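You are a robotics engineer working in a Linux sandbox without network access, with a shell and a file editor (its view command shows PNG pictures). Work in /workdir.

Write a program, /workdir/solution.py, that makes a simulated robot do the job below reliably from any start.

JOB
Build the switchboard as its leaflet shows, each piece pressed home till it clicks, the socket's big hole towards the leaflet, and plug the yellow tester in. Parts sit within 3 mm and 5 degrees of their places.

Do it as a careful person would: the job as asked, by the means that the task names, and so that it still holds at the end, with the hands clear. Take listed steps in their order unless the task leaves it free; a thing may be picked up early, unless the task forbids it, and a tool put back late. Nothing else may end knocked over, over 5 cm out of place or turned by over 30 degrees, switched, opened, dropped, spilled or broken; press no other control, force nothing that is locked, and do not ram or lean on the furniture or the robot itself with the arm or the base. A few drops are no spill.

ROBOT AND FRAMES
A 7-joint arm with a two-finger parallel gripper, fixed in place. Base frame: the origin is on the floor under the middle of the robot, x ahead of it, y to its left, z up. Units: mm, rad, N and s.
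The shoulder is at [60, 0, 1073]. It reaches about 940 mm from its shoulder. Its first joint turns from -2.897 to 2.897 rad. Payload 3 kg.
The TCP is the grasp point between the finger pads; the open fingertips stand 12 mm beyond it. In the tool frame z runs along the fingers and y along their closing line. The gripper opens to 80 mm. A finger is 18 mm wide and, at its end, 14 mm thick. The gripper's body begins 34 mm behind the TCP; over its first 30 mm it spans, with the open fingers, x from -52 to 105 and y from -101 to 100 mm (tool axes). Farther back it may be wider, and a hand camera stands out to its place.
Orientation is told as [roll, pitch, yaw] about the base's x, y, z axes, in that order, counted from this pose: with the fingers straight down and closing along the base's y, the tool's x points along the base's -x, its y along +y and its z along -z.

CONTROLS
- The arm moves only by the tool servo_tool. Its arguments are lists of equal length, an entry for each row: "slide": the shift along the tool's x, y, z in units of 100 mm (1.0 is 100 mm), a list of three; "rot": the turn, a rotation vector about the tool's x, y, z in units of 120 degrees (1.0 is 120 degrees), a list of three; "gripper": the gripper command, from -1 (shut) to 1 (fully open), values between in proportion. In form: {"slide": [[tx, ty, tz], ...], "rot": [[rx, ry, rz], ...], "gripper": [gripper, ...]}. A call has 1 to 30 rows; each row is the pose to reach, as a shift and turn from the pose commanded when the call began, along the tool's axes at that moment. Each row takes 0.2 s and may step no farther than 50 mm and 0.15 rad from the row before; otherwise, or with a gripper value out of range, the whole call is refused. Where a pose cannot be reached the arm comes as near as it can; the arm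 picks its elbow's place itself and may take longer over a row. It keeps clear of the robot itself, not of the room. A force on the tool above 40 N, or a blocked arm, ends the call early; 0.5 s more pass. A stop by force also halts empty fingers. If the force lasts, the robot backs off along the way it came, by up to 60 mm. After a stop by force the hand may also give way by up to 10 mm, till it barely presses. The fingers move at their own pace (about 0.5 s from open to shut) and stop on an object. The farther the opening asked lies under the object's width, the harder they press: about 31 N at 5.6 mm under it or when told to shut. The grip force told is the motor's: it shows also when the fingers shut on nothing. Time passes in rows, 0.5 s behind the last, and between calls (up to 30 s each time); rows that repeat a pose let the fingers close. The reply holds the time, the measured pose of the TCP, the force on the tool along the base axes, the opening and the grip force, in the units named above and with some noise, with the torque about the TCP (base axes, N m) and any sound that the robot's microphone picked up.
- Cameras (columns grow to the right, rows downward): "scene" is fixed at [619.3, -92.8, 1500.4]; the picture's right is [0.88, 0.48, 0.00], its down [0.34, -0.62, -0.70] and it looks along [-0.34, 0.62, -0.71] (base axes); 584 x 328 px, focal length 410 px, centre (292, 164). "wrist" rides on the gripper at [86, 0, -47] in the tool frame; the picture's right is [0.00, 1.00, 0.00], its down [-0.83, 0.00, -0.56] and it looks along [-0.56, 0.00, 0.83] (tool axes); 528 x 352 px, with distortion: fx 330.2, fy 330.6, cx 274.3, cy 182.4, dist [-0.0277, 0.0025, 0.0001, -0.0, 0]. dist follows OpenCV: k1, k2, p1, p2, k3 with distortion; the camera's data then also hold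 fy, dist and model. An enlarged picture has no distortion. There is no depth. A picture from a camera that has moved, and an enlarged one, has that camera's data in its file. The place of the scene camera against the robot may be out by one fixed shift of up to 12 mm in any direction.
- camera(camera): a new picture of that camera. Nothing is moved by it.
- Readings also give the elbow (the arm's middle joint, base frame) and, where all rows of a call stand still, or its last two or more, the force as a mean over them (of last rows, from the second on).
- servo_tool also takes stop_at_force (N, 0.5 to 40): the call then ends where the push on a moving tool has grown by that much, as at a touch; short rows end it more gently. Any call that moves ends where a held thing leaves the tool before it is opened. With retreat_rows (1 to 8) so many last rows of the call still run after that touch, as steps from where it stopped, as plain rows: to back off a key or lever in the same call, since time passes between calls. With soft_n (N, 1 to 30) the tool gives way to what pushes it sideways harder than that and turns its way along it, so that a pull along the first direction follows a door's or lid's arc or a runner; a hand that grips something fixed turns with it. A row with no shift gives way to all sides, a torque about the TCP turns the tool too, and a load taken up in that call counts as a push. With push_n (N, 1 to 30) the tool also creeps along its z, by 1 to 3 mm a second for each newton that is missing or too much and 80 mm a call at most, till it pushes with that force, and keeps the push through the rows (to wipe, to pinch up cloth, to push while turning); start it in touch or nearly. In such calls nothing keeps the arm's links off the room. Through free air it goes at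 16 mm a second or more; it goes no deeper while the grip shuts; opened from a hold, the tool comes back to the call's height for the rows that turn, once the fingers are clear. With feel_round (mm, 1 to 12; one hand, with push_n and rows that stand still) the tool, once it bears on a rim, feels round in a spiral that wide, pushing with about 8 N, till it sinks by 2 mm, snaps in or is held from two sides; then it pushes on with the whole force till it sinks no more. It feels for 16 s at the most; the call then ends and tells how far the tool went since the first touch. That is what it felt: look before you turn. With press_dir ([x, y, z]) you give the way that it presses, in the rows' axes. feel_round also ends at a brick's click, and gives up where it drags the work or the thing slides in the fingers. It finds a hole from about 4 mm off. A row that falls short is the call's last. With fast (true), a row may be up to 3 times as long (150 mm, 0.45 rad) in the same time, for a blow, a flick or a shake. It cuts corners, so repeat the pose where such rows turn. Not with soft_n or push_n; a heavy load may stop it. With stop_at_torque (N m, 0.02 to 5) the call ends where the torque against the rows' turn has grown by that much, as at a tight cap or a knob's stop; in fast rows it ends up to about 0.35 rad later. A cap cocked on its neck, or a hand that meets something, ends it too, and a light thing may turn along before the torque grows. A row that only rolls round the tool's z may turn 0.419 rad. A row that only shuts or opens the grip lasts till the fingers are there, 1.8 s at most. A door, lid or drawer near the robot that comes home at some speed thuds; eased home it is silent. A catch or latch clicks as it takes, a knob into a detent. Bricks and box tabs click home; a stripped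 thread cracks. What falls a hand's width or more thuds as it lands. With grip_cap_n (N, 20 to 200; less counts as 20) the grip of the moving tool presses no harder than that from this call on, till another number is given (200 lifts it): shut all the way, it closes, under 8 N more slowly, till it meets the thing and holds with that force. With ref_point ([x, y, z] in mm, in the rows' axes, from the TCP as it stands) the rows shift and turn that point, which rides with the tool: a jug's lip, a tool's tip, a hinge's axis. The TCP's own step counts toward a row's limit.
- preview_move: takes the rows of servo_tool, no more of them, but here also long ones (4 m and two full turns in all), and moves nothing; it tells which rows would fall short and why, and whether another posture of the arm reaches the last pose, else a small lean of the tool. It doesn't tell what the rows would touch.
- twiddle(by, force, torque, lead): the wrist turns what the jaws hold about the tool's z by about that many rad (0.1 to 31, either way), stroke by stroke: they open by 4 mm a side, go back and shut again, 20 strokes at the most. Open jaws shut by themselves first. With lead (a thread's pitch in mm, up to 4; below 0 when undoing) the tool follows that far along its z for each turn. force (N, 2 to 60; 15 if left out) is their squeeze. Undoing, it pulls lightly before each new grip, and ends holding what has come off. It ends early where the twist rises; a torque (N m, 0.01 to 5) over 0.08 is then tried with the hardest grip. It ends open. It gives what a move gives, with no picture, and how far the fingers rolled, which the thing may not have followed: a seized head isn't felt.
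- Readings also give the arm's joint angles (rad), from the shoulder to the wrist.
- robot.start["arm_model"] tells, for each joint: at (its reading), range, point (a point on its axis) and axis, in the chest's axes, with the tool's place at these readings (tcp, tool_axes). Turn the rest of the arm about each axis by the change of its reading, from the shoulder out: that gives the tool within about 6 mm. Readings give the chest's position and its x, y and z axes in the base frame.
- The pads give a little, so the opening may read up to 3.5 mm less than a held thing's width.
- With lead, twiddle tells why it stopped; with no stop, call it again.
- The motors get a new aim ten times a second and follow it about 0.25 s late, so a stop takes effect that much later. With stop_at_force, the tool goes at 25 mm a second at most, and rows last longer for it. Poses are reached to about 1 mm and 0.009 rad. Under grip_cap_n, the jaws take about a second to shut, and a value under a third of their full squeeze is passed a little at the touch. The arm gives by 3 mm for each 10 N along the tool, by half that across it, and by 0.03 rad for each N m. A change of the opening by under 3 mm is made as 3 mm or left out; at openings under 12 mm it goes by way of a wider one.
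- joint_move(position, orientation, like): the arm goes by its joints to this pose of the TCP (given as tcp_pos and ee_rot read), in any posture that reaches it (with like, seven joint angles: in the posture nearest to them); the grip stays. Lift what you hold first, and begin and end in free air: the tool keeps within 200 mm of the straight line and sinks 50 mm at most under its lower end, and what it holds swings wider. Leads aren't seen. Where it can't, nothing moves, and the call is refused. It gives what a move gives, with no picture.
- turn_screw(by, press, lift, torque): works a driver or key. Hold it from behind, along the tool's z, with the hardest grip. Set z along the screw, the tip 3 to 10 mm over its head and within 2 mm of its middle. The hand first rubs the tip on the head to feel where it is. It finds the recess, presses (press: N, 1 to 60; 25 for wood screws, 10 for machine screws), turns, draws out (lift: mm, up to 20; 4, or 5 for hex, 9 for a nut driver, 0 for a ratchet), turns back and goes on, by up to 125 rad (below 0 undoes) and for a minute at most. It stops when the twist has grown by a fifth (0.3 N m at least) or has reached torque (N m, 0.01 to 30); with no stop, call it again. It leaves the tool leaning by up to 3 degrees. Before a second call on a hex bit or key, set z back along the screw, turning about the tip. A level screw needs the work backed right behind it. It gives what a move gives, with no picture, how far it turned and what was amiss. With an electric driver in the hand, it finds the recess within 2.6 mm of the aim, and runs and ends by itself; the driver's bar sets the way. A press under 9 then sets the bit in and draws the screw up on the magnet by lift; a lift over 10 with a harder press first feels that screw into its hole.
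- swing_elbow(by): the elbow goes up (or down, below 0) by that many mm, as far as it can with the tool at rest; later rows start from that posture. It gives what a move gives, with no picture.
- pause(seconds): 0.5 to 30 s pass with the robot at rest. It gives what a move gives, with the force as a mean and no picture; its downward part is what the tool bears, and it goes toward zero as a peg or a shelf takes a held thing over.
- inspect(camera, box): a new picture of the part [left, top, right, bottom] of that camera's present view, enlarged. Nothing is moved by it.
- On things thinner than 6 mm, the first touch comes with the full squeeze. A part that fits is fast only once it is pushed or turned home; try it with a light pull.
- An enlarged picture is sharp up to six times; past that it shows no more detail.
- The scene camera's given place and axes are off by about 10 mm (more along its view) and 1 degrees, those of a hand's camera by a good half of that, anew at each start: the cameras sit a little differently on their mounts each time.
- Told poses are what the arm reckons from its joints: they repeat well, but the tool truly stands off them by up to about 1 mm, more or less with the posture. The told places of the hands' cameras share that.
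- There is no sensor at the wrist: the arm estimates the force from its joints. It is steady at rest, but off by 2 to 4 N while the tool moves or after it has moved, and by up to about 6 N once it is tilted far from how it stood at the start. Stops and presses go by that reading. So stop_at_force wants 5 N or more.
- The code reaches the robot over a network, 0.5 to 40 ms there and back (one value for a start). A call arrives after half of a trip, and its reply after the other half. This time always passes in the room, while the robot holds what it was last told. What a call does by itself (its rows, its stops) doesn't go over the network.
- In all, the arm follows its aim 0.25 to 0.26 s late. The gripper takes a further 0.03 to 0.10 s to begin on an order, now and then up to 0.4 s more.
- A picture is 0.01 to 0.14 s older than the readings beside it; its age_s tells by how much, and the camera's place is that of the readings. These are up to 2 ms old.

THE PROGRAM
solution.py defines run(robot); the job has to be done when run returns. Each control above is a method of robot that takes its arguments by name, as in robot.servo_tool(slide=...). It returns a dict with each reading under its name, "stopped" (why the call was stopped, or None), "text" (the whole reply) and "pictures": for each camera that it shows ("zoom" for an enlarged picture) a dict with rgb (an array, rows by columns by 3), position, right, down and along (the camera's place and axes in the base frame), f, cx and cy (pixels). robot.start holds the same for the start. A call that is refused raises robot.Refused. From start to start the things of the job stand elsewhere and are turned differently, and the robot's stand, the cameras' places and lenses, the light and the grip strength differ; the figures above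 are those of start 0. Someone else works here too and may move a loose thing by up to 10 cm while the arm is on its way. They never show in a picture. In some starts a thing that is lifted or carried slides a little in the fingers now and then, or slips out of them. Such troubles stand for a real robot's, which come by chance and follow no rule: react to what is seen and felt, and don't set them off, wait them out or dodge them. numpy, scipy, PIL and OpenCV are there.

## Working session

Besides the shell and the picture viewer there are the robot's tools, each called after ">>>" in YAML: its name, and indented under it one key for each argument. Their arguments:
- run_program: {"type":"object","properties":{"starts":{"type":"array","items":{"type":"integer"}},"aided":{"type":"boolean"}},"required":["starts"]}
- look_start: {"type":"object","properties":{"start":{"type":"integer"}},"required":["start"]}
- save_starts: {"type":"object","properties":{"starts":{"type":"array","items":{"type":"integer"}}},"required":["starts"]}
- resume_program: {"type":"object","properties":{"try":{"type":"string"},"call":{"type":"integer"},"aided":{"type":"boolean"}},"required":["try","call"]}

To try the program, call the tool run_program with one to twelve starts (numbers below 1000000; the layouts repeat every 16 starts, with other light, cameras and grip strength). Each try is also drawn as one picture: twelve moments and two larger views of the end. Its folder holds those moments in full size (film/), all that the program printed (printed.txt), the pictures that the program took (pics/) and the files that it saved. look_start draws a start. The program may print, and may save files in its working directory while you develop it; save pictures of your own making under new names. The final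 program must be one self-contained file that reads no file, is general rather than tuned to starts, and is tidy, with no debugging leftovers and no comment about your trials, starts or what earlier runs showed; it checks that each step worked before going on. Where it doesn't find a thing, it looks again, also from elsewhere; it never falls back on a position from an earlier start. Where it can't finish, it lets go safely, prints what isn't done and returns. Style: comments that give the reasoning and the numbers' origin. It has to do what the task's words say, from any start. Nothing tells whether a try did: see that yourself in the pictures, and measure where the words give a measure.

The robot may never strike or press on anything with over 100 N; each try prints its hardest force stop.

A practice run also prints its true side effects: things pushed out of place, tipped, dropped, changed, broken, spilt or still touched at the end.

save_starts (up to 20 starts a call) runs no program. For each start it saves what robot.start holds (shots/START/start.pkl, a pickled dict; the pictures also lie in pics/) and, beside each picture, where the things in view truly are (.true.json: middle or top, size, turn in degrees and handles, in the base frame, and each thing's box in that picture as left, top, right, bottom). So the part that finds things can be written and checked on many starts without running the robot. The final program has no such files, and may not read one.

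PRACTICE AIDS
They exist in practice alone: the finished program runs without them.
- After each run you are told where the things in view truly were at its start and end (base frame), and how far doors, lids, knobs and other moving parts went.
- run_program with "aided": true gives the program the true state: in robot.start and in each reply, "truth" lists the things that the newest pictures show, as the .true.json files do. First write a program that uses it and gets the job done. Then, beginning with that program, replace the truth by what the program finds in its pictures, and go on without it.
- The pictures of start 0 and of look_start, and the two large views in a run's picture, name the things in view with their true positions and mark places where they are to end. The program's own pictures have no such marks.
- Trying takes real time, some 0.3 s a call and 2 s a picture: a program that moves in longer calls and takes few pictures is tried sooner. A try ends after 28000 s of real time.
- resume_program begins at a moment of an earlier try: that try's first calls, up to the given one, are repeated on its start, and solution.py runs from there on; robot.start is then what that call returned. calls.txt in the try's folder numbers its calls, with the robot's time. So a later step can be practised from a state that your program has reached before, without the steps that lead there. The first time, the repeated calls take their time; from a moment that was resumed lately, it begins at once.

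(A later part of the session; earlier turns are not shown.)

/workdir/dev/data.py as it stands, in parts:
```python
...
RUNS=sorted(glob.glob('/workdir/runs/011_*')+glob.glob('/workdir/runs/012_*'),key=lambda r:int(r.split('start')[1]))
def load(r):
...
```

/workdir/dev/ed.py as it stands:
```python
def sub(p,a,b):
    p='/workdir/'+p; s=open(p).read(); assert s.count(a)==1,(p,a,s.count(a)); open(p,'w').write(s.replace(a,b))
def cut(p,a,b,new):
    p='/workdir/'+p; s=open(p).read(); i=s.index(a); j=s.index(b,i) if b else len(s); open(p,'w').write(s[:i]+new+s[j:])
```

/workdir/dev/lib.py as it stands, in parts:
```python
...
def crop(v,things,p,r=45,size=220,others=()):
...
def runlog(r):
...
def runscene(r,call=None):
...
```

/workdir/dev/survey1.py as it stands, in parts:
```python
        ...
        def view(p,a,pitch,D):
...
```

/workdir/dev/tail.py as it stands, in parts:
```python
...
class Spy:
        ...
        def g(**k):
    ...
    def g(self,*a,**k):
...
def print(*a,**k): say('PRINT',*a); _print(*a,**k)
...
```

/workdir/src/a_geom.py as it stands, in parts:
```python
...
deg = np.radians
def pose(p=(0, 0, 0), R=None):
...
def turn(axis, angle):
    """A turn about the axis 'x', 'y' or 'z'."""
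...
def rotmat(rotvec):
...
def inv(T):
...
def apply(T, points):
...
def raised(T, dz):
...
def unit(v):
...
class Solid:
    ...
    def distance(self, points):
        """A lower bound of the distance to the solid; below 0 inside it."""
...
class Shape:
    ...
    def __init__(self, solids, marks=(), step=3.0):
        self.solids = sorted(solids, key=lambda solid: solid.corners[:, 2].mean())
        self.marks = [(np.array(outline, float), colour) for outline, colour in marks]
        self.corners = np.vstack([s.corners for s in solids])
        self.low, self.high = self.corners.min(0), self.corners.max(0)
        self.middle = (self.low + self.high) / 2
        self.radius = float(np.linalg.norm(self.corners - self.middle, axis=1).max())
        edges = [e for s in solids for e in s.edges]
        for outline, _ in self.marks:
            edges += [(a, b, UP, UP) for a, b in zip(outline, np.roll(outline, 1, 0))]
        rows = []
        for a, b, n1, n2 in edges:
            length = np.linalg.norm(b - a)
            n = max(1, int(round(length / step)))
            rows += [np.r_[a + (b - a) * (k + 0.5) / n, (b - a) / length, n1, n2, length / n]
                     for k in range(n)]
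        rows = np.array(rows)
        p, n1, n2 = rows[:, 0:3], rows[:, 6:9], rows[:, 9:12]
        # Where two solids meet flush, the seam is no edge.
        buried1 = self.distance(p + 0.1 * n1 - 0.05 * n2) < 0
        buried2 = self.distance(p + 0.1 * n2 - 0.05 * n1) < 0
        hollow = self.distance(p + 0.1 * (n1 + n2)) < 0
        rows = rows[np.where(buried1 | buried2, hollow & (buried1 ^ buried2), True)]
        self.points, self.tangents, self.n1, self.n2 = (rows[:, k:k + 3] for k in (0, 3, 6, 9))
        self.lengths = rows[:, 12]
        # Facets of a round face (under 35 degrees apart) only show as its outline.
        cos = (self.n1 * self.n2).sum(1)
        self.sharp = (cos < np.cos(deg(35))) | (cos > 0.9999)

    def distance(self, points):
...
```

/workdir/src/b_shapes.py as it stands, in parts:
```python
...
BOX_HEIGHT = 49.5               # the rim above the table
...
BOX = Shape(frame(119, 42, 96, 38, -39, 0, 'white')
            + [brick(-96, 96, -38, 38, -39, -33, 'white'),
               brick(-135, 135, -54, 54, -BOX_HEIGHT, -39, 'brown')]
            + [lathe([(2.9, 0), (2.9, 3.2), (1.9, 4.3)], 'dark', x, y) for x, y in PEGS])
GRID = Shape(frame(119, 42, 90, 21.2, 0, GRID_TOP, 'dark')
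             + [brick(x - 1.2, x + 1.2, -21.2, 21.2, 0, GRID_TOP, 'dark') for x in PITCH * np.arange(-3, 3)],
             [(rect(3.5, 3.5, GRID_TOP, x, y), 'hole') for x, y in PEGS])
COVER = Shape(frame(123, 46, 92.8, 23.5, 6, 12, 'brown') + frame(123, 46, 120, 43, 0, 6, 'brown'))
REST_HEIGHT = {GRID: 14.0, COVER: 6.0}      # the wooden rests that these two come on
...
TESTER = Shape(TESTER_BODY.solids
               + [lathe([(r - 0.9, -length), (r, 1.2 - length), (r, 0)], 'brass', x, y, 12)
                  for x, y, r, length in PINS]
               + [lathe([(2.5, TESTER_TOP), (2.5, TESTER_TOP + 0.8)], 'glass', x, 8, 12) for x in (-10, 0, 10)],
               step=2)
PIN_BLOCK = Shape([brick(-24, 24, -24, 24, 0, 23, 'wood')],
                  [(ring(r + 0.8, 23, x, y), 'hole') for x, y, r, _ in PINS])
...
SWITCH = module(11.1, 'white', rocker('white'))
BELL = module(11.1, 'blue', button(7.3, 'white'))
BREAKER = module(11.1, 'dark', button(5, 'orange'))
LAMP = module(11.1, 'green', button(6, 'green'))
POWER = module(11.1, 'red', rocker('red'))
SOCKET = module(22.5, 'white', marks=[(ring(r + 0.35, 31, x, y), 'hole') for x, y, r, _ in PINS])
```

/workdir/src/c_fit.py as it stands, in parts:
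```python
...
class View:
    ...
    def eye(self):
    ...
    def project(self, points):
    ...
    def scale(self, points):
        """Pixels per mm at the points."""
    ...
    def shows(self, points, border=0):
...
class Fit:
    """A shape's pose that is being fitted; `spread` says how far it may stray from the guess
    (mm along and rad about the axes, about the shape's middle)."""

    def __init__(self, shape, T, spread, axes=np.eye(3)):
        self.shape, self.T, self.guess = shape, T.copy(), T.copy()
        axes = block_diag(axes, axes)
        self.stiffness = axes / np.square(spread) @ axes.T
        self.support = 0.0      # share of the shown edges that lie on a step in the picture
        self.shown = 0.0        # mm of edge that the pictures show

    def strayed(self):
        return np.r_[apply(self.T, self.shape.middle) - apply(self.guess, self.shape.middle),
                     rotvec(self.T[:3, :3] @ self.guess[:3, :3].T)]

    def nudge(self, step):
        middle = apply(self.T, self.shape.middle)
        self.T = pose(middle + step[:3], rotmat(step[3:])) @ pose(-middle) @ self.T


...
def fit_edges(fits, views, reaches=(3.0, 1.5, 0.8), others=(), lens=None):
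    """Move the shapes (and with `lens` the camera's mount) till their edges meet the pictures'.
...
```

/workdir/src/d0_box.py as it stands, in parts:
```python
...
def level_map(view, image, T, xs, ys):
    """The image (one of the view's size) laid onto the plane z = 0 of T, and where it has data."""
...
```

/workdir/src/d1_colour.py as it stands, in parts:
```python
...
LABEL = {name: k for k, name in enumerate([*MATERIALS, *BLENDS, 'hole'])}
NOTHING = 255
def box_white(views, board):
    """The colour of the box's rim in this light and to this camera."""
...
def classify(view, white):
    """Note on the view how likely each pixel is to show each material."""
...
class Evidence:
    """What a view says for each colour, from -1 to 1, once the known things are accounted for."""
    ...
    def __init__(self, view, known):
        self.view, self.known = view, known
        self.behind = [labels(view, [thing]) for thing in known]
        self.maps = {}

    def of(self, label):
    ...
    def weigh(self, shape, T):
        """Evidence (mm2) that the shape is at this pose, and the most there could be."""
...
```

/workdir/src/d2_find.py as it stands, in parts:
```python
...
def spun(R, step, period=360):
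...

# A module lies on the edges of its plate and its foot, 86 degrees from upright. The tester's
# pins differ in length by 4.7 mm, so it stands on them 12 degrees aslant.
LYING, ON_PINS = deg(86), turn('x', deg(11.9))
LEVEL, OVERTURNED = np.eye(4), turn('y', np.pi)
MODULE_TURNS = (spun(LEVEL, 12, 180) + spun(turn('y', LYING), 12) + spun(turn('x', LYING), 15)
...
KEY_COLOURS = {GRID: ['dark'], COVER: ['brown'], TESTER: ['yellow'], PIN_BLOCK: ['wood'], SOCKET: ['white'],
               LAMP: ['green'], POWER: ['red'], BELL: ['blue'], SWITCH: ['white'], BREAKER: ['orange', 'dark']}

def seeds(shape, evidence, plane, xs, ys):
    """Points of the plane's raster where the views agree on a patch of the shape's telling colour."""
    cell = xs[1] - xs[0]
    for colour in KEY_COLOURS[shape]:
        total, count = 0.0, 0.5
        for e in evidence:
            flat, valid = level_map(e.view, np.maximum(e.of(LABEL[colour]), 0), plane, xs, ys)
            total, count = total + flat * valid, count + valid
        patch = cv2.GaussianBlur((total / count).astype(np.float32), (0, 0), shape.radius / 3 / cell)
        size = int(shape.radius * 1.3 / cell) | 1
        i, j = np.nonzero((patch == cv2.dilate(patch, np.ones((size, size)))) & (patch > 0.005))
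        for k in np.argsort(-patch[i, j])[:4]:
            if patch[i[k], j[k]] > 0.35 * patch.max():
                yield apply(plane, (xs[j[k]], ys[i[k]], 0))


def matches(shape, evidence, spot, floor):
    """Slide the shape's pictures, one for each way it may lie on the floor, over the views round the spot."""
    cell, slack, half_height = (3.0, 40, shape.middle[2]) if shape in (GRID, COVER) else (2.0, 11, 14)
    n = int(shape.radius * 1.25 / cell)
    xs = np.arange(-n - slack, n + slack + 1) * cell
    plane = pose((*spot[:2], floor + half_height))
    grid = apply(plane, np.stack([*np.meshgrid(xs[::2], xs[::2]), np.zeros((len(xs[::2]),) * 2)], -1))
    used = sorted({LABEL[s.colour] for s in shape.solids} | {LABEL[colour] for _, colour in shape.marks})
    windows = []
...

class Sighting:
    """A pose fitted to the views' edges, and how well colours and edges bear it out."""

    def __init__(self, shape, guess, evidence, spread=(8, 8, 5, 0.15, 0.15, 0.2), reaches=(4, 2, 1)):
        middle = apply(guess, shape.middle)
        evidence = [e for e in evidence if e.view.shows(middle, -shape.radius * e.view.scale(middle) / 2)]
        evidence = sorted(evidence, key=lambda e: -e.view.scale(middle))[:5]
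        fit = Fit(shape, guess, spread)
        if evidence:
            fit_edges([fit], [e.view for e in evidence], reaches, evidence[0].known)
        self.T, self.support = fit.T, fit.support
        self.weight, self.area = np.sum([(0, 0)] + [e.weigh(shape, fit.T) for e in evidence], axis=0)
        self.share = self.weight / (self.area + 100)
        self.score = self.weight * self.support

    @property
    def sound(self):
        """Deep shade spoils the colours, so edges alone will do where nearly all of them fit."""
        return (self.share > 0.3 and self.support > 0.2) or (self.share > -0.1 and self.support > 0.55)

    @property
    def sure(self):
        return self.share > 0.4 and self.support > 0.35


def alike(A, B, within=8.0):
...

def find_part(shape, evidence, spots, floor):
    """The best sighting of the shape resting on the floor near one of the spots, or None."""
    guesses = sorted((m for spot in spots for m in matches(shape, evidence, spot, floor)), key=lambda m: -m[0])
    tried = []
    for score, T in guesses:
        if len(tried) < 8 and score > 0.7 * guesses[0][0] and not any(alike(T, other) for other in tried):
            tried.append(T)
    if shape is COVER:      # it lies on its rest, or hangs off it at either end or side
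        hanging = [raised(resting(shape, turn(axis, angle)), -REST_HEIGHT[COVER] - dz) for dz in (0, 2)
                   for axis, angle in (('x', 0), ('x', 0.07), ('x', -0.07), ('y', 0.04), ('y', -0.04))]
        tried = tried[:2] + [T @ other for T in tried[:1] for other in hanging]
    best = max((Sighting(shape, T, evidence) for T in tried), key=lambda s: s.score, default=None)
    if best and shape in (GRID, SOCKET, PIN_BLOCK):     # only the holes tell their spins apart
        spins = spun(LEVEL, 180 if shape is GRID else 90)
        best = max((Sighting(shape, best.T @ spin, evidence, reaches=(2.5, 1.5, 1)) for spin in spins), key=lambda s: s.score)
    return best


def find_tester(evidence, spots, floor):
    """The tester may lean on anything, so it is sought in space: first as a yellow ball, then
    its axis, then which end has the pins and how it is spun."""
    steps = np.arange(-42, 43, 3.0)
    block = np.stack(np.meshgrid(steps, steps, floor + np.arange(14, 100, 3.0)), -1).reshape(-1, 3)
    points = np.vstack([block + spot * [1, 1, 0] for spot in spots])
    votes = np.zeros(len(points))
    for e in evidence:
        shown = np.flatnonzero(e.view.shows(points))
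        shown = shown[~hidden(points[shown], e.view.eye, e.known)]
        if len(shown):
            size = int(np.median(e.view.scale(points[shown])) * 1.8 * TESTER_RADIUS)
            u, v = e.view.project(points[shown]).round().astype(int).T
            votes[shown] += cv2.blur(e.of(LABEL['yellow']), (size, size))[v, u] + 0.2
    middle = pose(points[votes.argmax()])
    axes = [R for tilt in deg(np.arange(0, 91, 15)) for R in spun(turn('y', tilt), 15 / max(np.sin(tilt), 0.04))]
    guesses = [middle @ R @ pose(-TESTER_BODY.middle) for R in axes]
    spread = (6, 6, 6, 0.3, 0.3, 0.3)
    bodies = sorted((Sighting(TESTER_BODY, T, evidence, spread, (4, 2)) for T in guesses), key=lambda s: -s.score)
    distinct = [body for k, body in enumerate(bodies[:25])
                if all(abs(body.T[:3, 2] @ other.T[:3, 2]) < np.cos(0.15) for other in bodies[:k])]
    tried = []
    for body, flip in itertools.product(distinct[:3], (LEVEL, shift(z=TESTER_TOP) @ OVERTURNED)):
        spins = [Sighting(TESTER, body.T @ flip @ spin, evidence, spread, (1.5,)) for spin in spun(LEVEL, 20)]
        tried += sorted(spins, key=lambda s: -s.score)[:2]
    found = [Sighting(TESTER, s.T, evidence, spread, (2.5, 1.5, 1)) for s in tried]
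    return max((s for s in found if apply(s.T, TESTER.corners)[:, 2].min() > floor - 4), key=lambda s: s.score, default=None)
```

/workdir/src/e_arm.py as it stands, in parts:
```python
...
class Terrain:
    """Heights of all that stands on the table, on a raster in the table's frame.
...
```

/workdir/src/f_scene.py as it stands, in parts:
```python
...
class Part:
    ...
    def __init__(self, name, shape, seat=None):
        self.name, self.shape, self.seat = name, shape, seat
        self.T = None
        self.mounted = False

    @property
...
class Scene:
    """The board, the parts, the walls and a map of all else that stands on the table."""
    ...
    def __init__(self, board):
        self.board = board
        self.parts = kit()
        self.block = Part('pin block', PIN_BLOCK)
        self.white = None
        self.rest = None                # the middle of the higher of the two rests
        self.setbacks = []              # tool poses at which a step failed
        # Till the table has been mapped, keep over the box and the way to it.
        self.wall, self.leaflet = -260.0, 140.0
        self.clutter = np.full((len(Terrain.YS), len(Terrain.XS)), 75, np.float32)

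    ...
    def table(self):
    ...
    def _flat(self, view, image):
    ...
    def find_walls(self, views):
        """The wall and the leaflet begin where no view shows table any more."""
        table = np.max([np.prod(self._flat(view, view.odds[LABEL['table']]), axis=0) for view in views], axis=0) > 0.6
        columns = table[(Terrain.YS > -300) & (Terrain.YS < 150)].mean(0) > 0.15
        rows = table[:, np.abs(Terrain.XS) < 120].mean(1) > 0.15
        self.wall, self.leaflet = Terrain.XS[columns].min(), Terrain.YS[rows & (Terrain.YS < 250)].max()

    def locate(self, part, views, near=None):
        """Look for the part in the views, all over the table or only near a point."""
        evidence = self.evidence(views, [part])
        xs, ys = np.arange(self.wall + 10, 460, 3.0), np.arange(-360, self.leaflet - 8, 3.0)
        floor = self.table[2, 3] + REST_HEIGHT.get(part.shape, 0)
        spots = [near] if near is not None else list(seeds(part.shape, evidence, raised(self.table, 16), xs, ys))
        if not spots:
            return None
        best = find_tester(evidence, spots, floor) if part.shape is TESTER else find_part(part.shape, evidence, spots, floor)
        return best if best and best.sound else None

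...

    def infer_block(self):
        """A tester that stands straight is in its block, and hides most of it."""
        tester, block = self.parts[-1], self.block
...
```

View /tmp/a.png

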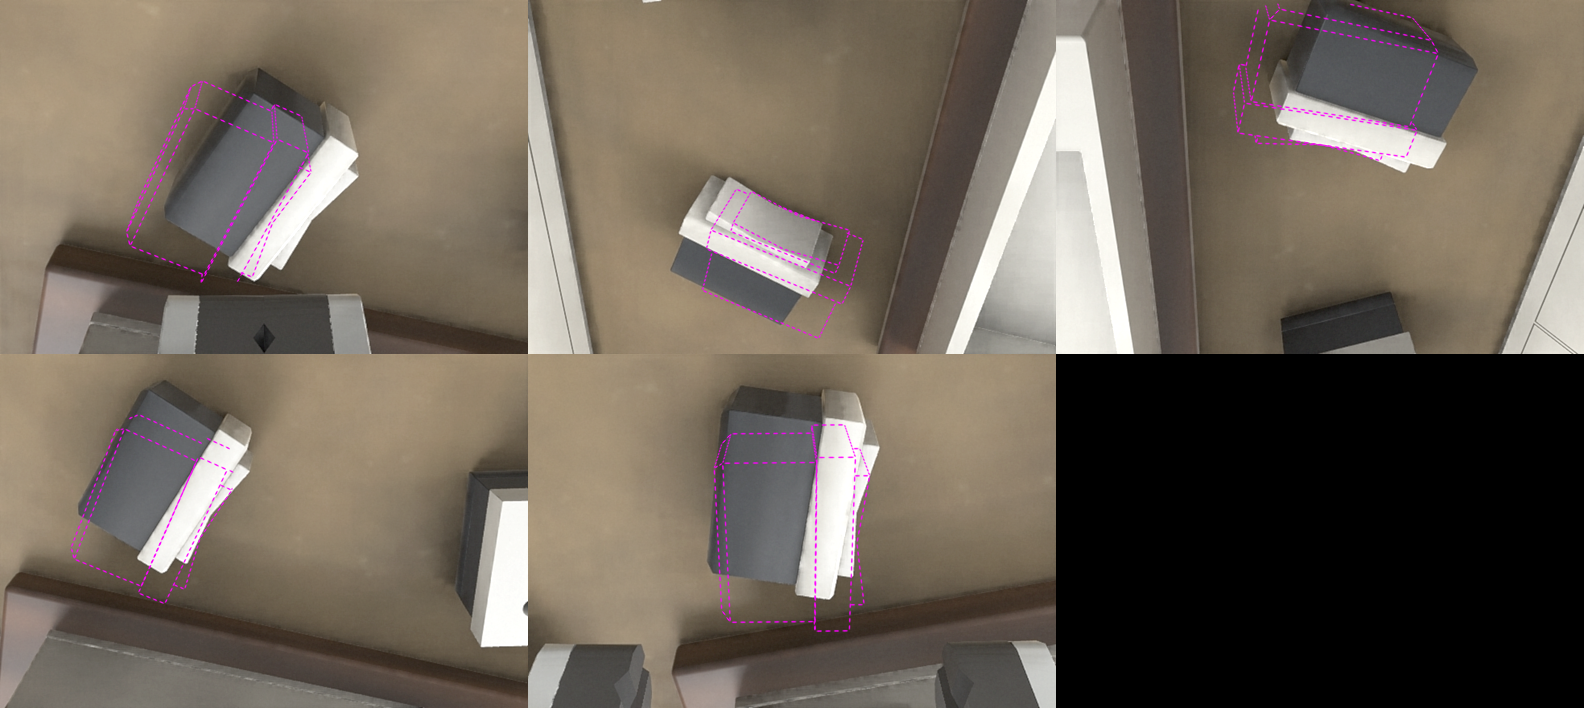

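```bash
cd /workdir; cat > /tmp/e3.py <<'E'
from ed import *
# ---------------- finding
cut('src/d2_find.py','def seeds(shape, evidence, plane, xs, ys):','def matches(','''def seeds(shape, colours, evidence, plane, xs, ys):
    """Points of the plane's raster where the views agree on a patch of one of the colours."""
    cell = xs[1] - xs[0]
    for colour in colours:
        total, count = 0.0, 0.5
        for e in evidence:
            flat, valid = level_map(e.view, np.maximum(e.of(LABEL[colour]), 0), plane, xs, ys)
            total, count = total + flat * valid, count + valid
        patch = cv2.GaussianBlur((total / count).astype(np.float32), (0, 0), shape.radius / 3 / cell)
        size = int(shape.radius * 1.3 / cell) | 1
        i, j = np.nonzero((patch == cv2.dilate(patch, np.ones((size, size)))) & (patch > 0.005))
        for k in np.argsort(-patch[i, j])[:4]:
            if patch[i[k], j[k]] > 0.35 * patch.max():
                yield apply(plane, (xs[j[k]], ys[i[k]], 0))


''')
sub('src/d2_find.py','def matches(shape, evidence, spot, floor):','def resting_guesses(shape, evidence, spot, floor):')
sub('src/d2_find.py','''class Sighting:
''','''def surface(shape, random, count=160):
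    """Random points on the shape's outside, with their normals, labels and the areas they stand for."""
    rows = []
    for solid in shape.solids:
        hull = ConvexHull(solid.corners)
        for (a, b, c), plane in zip(solid.corners[hull.simplices], hull.equations):
            area = np.linalg.norm(np.cross(b - a, c - a)) / 2
            rows += [(*(mix @ [a, b, c]), *plane[:3], LABEL[solid.colour], area / 12)
                     for mix in random.dirichlet((1, 1, 1), 12)]
    rows = np.array(rows)
    rows = rows[shape.distance(rows[:, :3] + 0.1 * rows[:, 3:6]) > 0]
    weights = rows[:, 7] * Evidence.WEIGHT[rows[:, 6].astype(int)]
    rows = rows[np.searchsorted(np.cumsum(weights), (np.arange(count) + 0.5) / count * weights.sum())]
    return rows[:, :3] - shape.middle, rows[:, 3:6], rows[:, 6].astype(int), weights.sum() / count


def tumbled_guesses(shape, evidence, spot, floor):
    """For a part that may lie anyhow and on anything: random poses round the spot, bred for
    the colours that they explain. Three separate herds guard against a false favourite."""
    random, herds, size, kept = np.random.default_rng(0), 3, 500, 50
    points, normals, own, area = surface(shape, random)
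    near = sorted((e for e in evidence if e.view.shows(spot, -20)), key=lambda e: -e.view.scale(spot))[:4]
    # Where a known thing shows, the part may be behind it: that speaks neither for nor against.
    used, layer = np.unique(own, return_inverse=True)
    maps = [np.pad([np.where(e.taken, np.maximum(e.of(k), 0), e.of(k)) for k in used], ((0, 0), (1, 1), (1, 1)))
            for e in near]
    R = Rotation.from_quat(random.normal(size=(herds * size, 4))).as_matrix()
    if shape in REST_HEIGHT:        # flat things land about level
        R = Rotation.from_euler('xyz', random.uniform(-1, 1, (herds * size, 3)) * (0.5, 0.3, np.pi)).as_matrix()
    p = spot + random.normal(size=(herds * size, 3)) * (15, 15, 12)
    for step in np.geomspace(8, 0.7, 14):
        world = p[:, None] + points @ R.transpose(0, 2, 1)
        sunk = np.maximum(floor - world[..., 2].min(1), 0)
        p[:, 2], world[..., 2] = p[:, 2] + sunk, world[..., 2] + sunk[:, None]
        score = np.zeros(len(p))
        for e, image in zip(near, maps):
            facing = np.maximum(np.einsum('pi,pij->pj', unit(e.view.eye - p), R) @ normals.T, 0)
            uv = np.clip(e.view.project(world) + 1.5, 0, e.view.size + 1).astype(int)
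            score += (image[layer, uv[..., 1], uv[..., 0]] * facing).sum(1) * area
        best = np.argsort(-score.reshape(herds, size), axis=1)[:, :kept] + size * np.arange(herds)[:, None]
        found = [(score[k], pose(p[k], R[k]) @ pose(-shape.middle)) for k in best[:, 0]]
        parents = best.repeat(size // kept)
        noise = step * random.normal(size=(len(p), 6)) * (np.arange(len(p)) % (size // kept) > 0)[:, None]
        p = p[parents] + noise[:, :3]
        R = R[parents] @ Rotation.from_rotvec(noise[:, 3:] / shape.arms).as_matrix()
    return found


class Sighting:
''')
sub('src/a_geom.py','''        edges = [e for s in solids for e in s.edges]
''','''        half = (self.high - self.low) / 2
        self.arms = np.sqrt(half @ half - half ** 2)        # how far it stands out from each axis
        edges = [e for s in solids for e in s.edges]
''')
sub('src/d1_colour.py','''        self.maps = {}
''','''        self.taken = np.any([image != NOTHING for image in self.behind], axis=0)
        self.maps = {}
''')
cut('src/d2_find.py','class Sighting:','    @property\n    def sound','''class Sighting:
    """A pose fitted to the views' edges, and how well colours and edges bear it out."""

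    def __init__(self, shape, guess, evidence, spread=(8, 8, 5, 0.15, 0.15, 0.2), reaches=(4, 2, 1), start=None):
        middle = apply(guess, shape.middle)
        evidence = [e for e in evidence if e.view.shows(middle, -shape.radius * e.view.scale(middle) / 2)]
        evidence = sorted(evidence, key=lambda e: -e.view.scale(middle))[:5]
        fit = Fit(shape, guess, spread, start=start)
        if evidence:
            fit_edges([fit], [e.view for e in evidence], reaches, evidence[0].known)
        self.T, self.support = fit.T, fit.support
        self.weight, self.area = np.sum([(0, 0)] + [e.weigh(shape, fit.T) for e in evidence], axis=0)
        self.share = self.weight / (self.area + 100)
        self.score = self.weight * self.support

''')
sub('src/c_fit.py','''    (mm along and rad about the axes, about the shape's middle)."""

    def __init__(self, shape, T, spread, axes=np.eye(3)):
        self.shape, self.T, self.guess = shape, T.copy(), T.copy()
''','''    (mm along and rad about the axes, about the shape's middle). The search may start elsewhere."""

    def __init__(self, shape, guess, spread, axes=np.eye(3), start=None):
        self.shape, self.guess, self.T = shape, guess, guess if start is None else start
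''')
cut('src/d2_find.py','def find_part(','def find_tester(','''def find_part(shape, evidence, spots, floor, anyhow):
    """The best sighting of the shape near one of the spots, or None: resting flat on the floor
    or on its rest, and if asked also lying anyhow."""
    searches = [(resting_guesses, floor + REST_HEIGHT.get(shape, 0))] + [(tumbled_guesses, floor)] * anyhow
    tried = []
    for search, level in searches:
        guesses = sorted((g for spot in spots for g in search(shape, evidence, spot, level)), key=lambda g: -g[0])
        best = []
        for score, T in guesses:
            if len(best) < 8 and score > 0.7 * guesses[0][0] and not any(alike(T, other) for other in best):
                best.append(T)
        tried += best
    if shape is COVER:      # it may hang off its rest at either end or side
        tried += [raised(T @ turn(axis, angle), -dz) for T in tried[:1] for dz in (0, 2)
                  for axis, angle in (('x', 0), ('x', 0.07), ('x', -0.07), ('y', 0.04), ('y', -0.04))]
    best = max((Sighting(shape, T, evidence) for T in tried), key=lambda s: s.score, default=None)
    if best and shape in (GRID, SOCKET, PIN_BLOCK):     # only the holes tell their spins apart
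        spins = spun(LEVEL, 180 if shape is GRID else 90)
        best = max((Sighting(shape, best.T @ spin, evidence, reaches=(2.5, 1.5, 1)) for spin in spins), key=lambda s: s.score)
    return best


''')
cut('src/d2_find.py','# A module lies on the edges','LEVEL, OVERTURNED','''LYING = deg(86)         # a module lies on the edges of its plate and its foot
''')
cut('src/f_scene.py','    def locate(self, part, views, near=None):','    def infer_block(self):','''    def locate(self, part, views, near=None, anyhow=False):
        """Look for the part in the views, all over the table or only near a point. Lying anyhow,
        it may be on top of the board, and a module may show nothing but its dark body."""
        shape, evidence = part.shape, self.evidence(views, [part])
        xs, ys = np.arange(self.wall + 10, 460, 3.0), np.arange(-460, self.leaflet - 8, 3.0)
        if near is not None:
            x, y, _ = apply(inv(self.table), near)
            xs, ys = x + np.arange(-90, 91, 3.0), y + np.arange(-90, 91, 3.0)
        colours = dict.fromkeys(KEY_COLOURS[shape] + ['dark'] * (anyhow and shape in MODULES))
        spots = [] if near is None else [near]
        for height in (16, BOX_HEIGHT + 18) if anyhow else (16,):
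            for spot in seeds(shape, colours, evidence, raised(self.table, height), xs, ys):
                on_board = (np.abs(apply(inv(self.table), spot)[:2]) < BOX.high[:2] + shape.radius / 2).all()
                if (height < BOX_HEIGHT or on_board) and all(np.linalg.norm(spot - other) > 15 for other in spots):
                    spots.append(spot)
        if not spots:
            return None
        floor = self.table[2, 3]
        best = find_tester(evidence, spots, floor) if shape is TESTER else find_part(shape, evidence, spots, floor, anyhow)
        return best if best and best.sound else None

    def locate_all(self, views):
        """Place all loose parts; gives those that want a closer look.

        Most are where they were last seen, or lie flat. Big and strongly coloured parts come
        first: what they explain can't be taken for another.
        """
        loose = sorted((part for part in self.parts + [self.block] if not part.mounted),
                       key=lambda part: list(KEY_COLOURS).index(part.shape))
        for part in loose:
            sighting = part.T is not None and Sighting(part.shape, part.T, self.evidence(views, [part]))
            part.T = sighting.T if sighting and sighting.sure else None
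            part.examined = False
        doubtful = []
        for part in loose:
            if part.T is None:
                sighting = self.locate(part, views)
                part.T = sighting and sighting.T
                if part is not self.block and (part.shape is TESTER or not (sighting and sighting.sure)):
                    doubtful.append(part)
        for part in doubtful:
            if part.shape is not TESTER or part.T is None:
                sighting = self.locate(part, views, anyhow=True)
                part.T = sighting and sighting.T
        if self.rest is None and self.parts[0].T is not None:
            self.rest = apply(inv(self.table), self.parts[0].middle)
        return [part for part in doubtful if part.T is not None]

''')
sub('src/f_scene.py','''        self.mounted = False
''','''        self.examined = False       # whether that pose comes from close-ups of several sides
        self.presses = 0            # how often the fingertips have pressed on it in its seat
        self.mounted = False
''')
open('/workdir/src/b_shapes.py','a').write('MODULES = (SWITCH, BELL, BREAKER, LAMP, POWER, SOCKET)\n')
E
dev/e < /tmp/e3.py; cat > /tmp/d4.py <<'E'
from lib import *
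import time
def test(r,call,pics,k,near=None):
    V=runlog(r); S=runscene(r,call); vs=[classify(V[i],S.white) for i in pics]; p=S.parts[k]; old=p.T
    t0=time.time(); s=S.locate(p,vs,near,True)
    if not s: print('none'); return np.zeros((220,440,3),np.uint8)
    m=apply(s.T,p.shape.middle); print(p.name,m.round(1),'tilt %.0f'%np.degrees(np.arccos(s.T[2,2])),'share %.2f sup %.2f'%(s.share,s.support),round(time.time()-t0,1))
    vs=sorted([v for v in vs if v.shows(m,15)],key=lambda v:-v.scale(m))
    return np.hstack([crop(v,[(p.shape,s.T)],m,p.shape.radius*1.3,220) for v in (vs+vs)[:2]])
ims=[test('015_start15',841,range(111,117),7),test('015_start15',142,range(25,28),1,runscene('015_start15',142).parts[1].middle+[8,0,0]),
 test('015_start4',599,range(63,69),8),test('015_start15',383,range(57,63),2),test('015_start15',383,range(57,63),4),test('015_start15',42,range(0,9),0)]
cv2.imwrite('/tmp/a.png',np.vstack([np.hstack(ims[:3]),np.hstack(ims[3:])])[...,::-1])
E
dev/e < /tmp/d4.py
```

```text
socket [278.8 391.7 736.7] tilt 177 share 0.46 sup 0.40 5.6
first light switch [415.5 748.5 731.1] tilt 86 share 0.71 sup 0.69 1.5
cover [669.5 195.6 776.2] tilt 6 share 0.42 sup 0.28 6.4
second light switch [153.9 247.2 742.5] tilt 90 share 0.67 sup 0.29 4.6
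none
grid [237.8 721.3 736.9] tilt 0 share 0.73 sup 0.57 5.1
```

View /tmp/a.png

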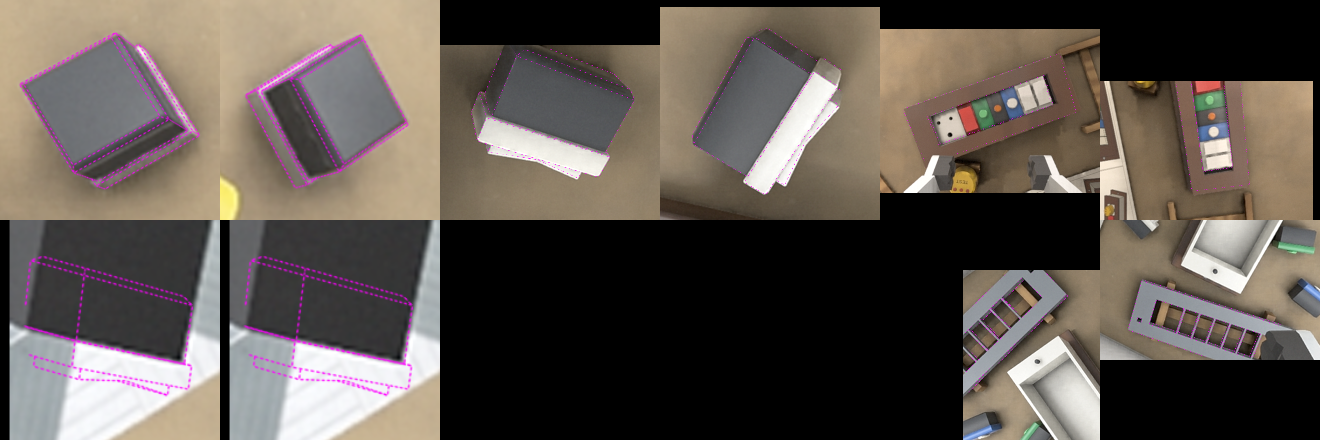

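```bash
cd /workdir; cat > /tmp/e4.py <<'E'
from ed import *
cut('src/d2_find.py','    best = max((Sighting(shape, T, evidence) for T in tried)','def find_tester(','''    best = max((Sighting(shape, T, evidence) for T in tried), key=lambda s: (s.sound, s.score), default=None)
    if best is None:
        return None
    # Parallel edges allow false fits a few mm from the true one; shaking the fit finds the way out.
    for noise in 3 * np.random.default_rng(0).normal(size=(30 * anyhow, 6)):
        if best.support < 0.6:
            shaken = best.T @ pose(shape.middle + noise[:3], rotmat(noise[3:] / shape.arms)) @ pose(-shape.middle)
            best = max(best, Sighting(shape, shaken, evidence), key=lambda s: s.score)
    if shape in (GRID, SOCKET, PIN_BLOCK):      # only the holes tell their spins apart
        spins = spun(LEVEL, 180 if shape is GRID else 90)
        best = max((Sighting(shape, best.T @ spin, evidence, reaches=(2.5, 1.5, 1)) for spin in spins), key=lambda s: s.score)
    return best


''')
sub('src/f_scene.py','''        self.wall, self.leaflet = Terrain.XS[columns].min(), Terrain.YS[rows & (Terrain.YS < 250)].max()
''','''        self.wall, self.leaflet = Terrain.XS[columns].min(), Terrain.YS[rows & (Terrain.YS < 250)].max()
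        self.edge = Terrain.YS[ndimage.binary_opening(rows, iterations=10)].min()
''')
sub('src/f_scene.py','"""The wall and the leaflet begin where no view shows table any more."""','"""The wall, the leaflet and the table\'s front edge are where no view shows table any more."""')
sub('src/f_scene.py','self.wall, self.leaflet = -260.0, 140.0','self.wall, self.leaflet, self.edge = -260.0, 140.0, -300.0')
sub('src/f_scene.py','np.arange(-460, self.leaflet - 8, 3.0)','np.arange(self.edge, self.leaflet - 8, 3.0)')
sub('src/f_scene.py','''            xs, ys = x + np.arange(-90, 91, 3.0), y + np.arange(-90, 91, 3.0)
''','''            xs, ys = xs[np.abs(xs - np.clip(x, xs[0], xs[-1])) < 90], ys[np.abs(ys - np.clip(y, ys[0], ys[-1])) < 90]
''')
E
dev/e < /tmp/e4.py; cat > /tmp/d5.py <<'E'
from data import *
ims=[]
for r in RUNS[:2]+RUNS[8:10]:
    n,views,B,lens=load(r); S=Scene(B); S.white=box_white(views,B)
    for v in views: classify(v,S.white)
    S.find_walls(views); print(n,S.wall,S.leaflet,S.edge,apply(inv(S.table),[60,0,1073]))
    t=np.max([np.prod(S._flat(v,v.odds[0]),axis=0) for v in views],0); seen=np.max([S._flat(v,v.odds[0])[1] for v in views],0)
    ims.append(np.uint8(np.dstack([t*255,t*255,seen*120]))[::-2,::2])
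cv2.imwrite('/tmp/b.png',np.vstack([np.hstack(ims[:2]),np.hstack(ims[2:])])[...,::-1])
E
dev/e < /tmp/d5.py; sed -i 's/S=runscene(r,call); vs/S=runscene(r,call); S.edge=-400; vs/' /tmp/d4.py; dev/e < /tmp/d4.py
```

```text
0 -299.5 168.5 -397.0 [ 187.244 -676.352  354.172]
1 -299.5 170.0 -385.0 [  94.732 -610.453  352.98 ]
24 -299.5 176.0 -385.0 [ 294.83  -658.632  355.277]
25 -298.0 174.5 -386.5 [  94.173 -659.676  353.9  ]
socket [278.8 391.7 736.8] tilt 177 share 0.46 sup 0.40 8.7
first light switch [415.5 748.5 731.1] tilt 86 share 0.71 sup 0.69 0.9
cover [670.4 200.3 783.2] tilt 3 share 0.75 sup 0.45 10.2
second light switch [ 87.8 411.3 731. ] tilt 83 share 0.42 sup 0.50 6.9
circuit breaker [128.2 581.2 730.1] tilt 81 share 0.56 sup 0.52 7.1
grid [237.8 721.3 736.9] tilt 0 share 0.73 sup 0.57 7.5
```

View /tmp/b.png

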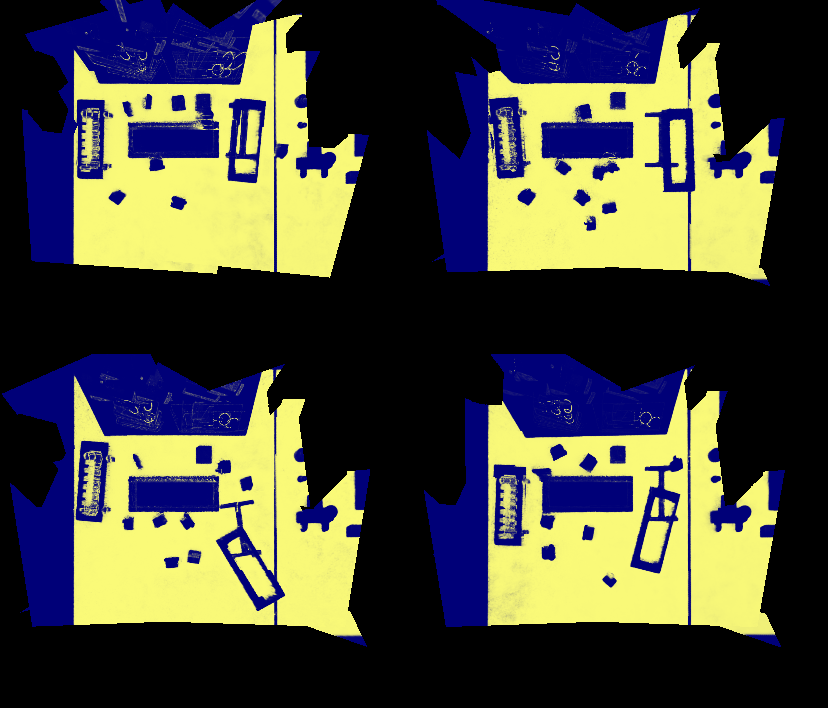

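```bash
cd /workdir; cat > /tmp/d6.py <<'E'
from lib import *
ims=[]
for r,call,pics in (('015_start15',841,range(111,135)),('015_start4',799,range(92,116))):
    V=runlog(r); S=runscene(r,call); views=[classify(V[i],S.white) for i in pics]
    S.find_walls(views); print(S.wall,S.leaflet,S.edge,apply(inv(S.table),[60,0,1073]))
    t=np.max([np.prod(S._flat(v,v.odds[0]),axis=0) for v in views],0); seen=np.max([S._flat(v,v.odds[0])[1] for v in views],0)
    ims.append(np.uint8(np.dstack([t*255,t*255,seen*120]))[::-2,::2])
cv2.imwrite('/tmp/b.png',np.hstack(ims)[...,::-1])
E
dev/e < /tmp/d6.py
```

```text
-299.5 176.0 -421.0 [ 186.713 -677.247  353.146]
-301.0 170.0 -421.0 [ 191.716 -611.776  349.853]
```

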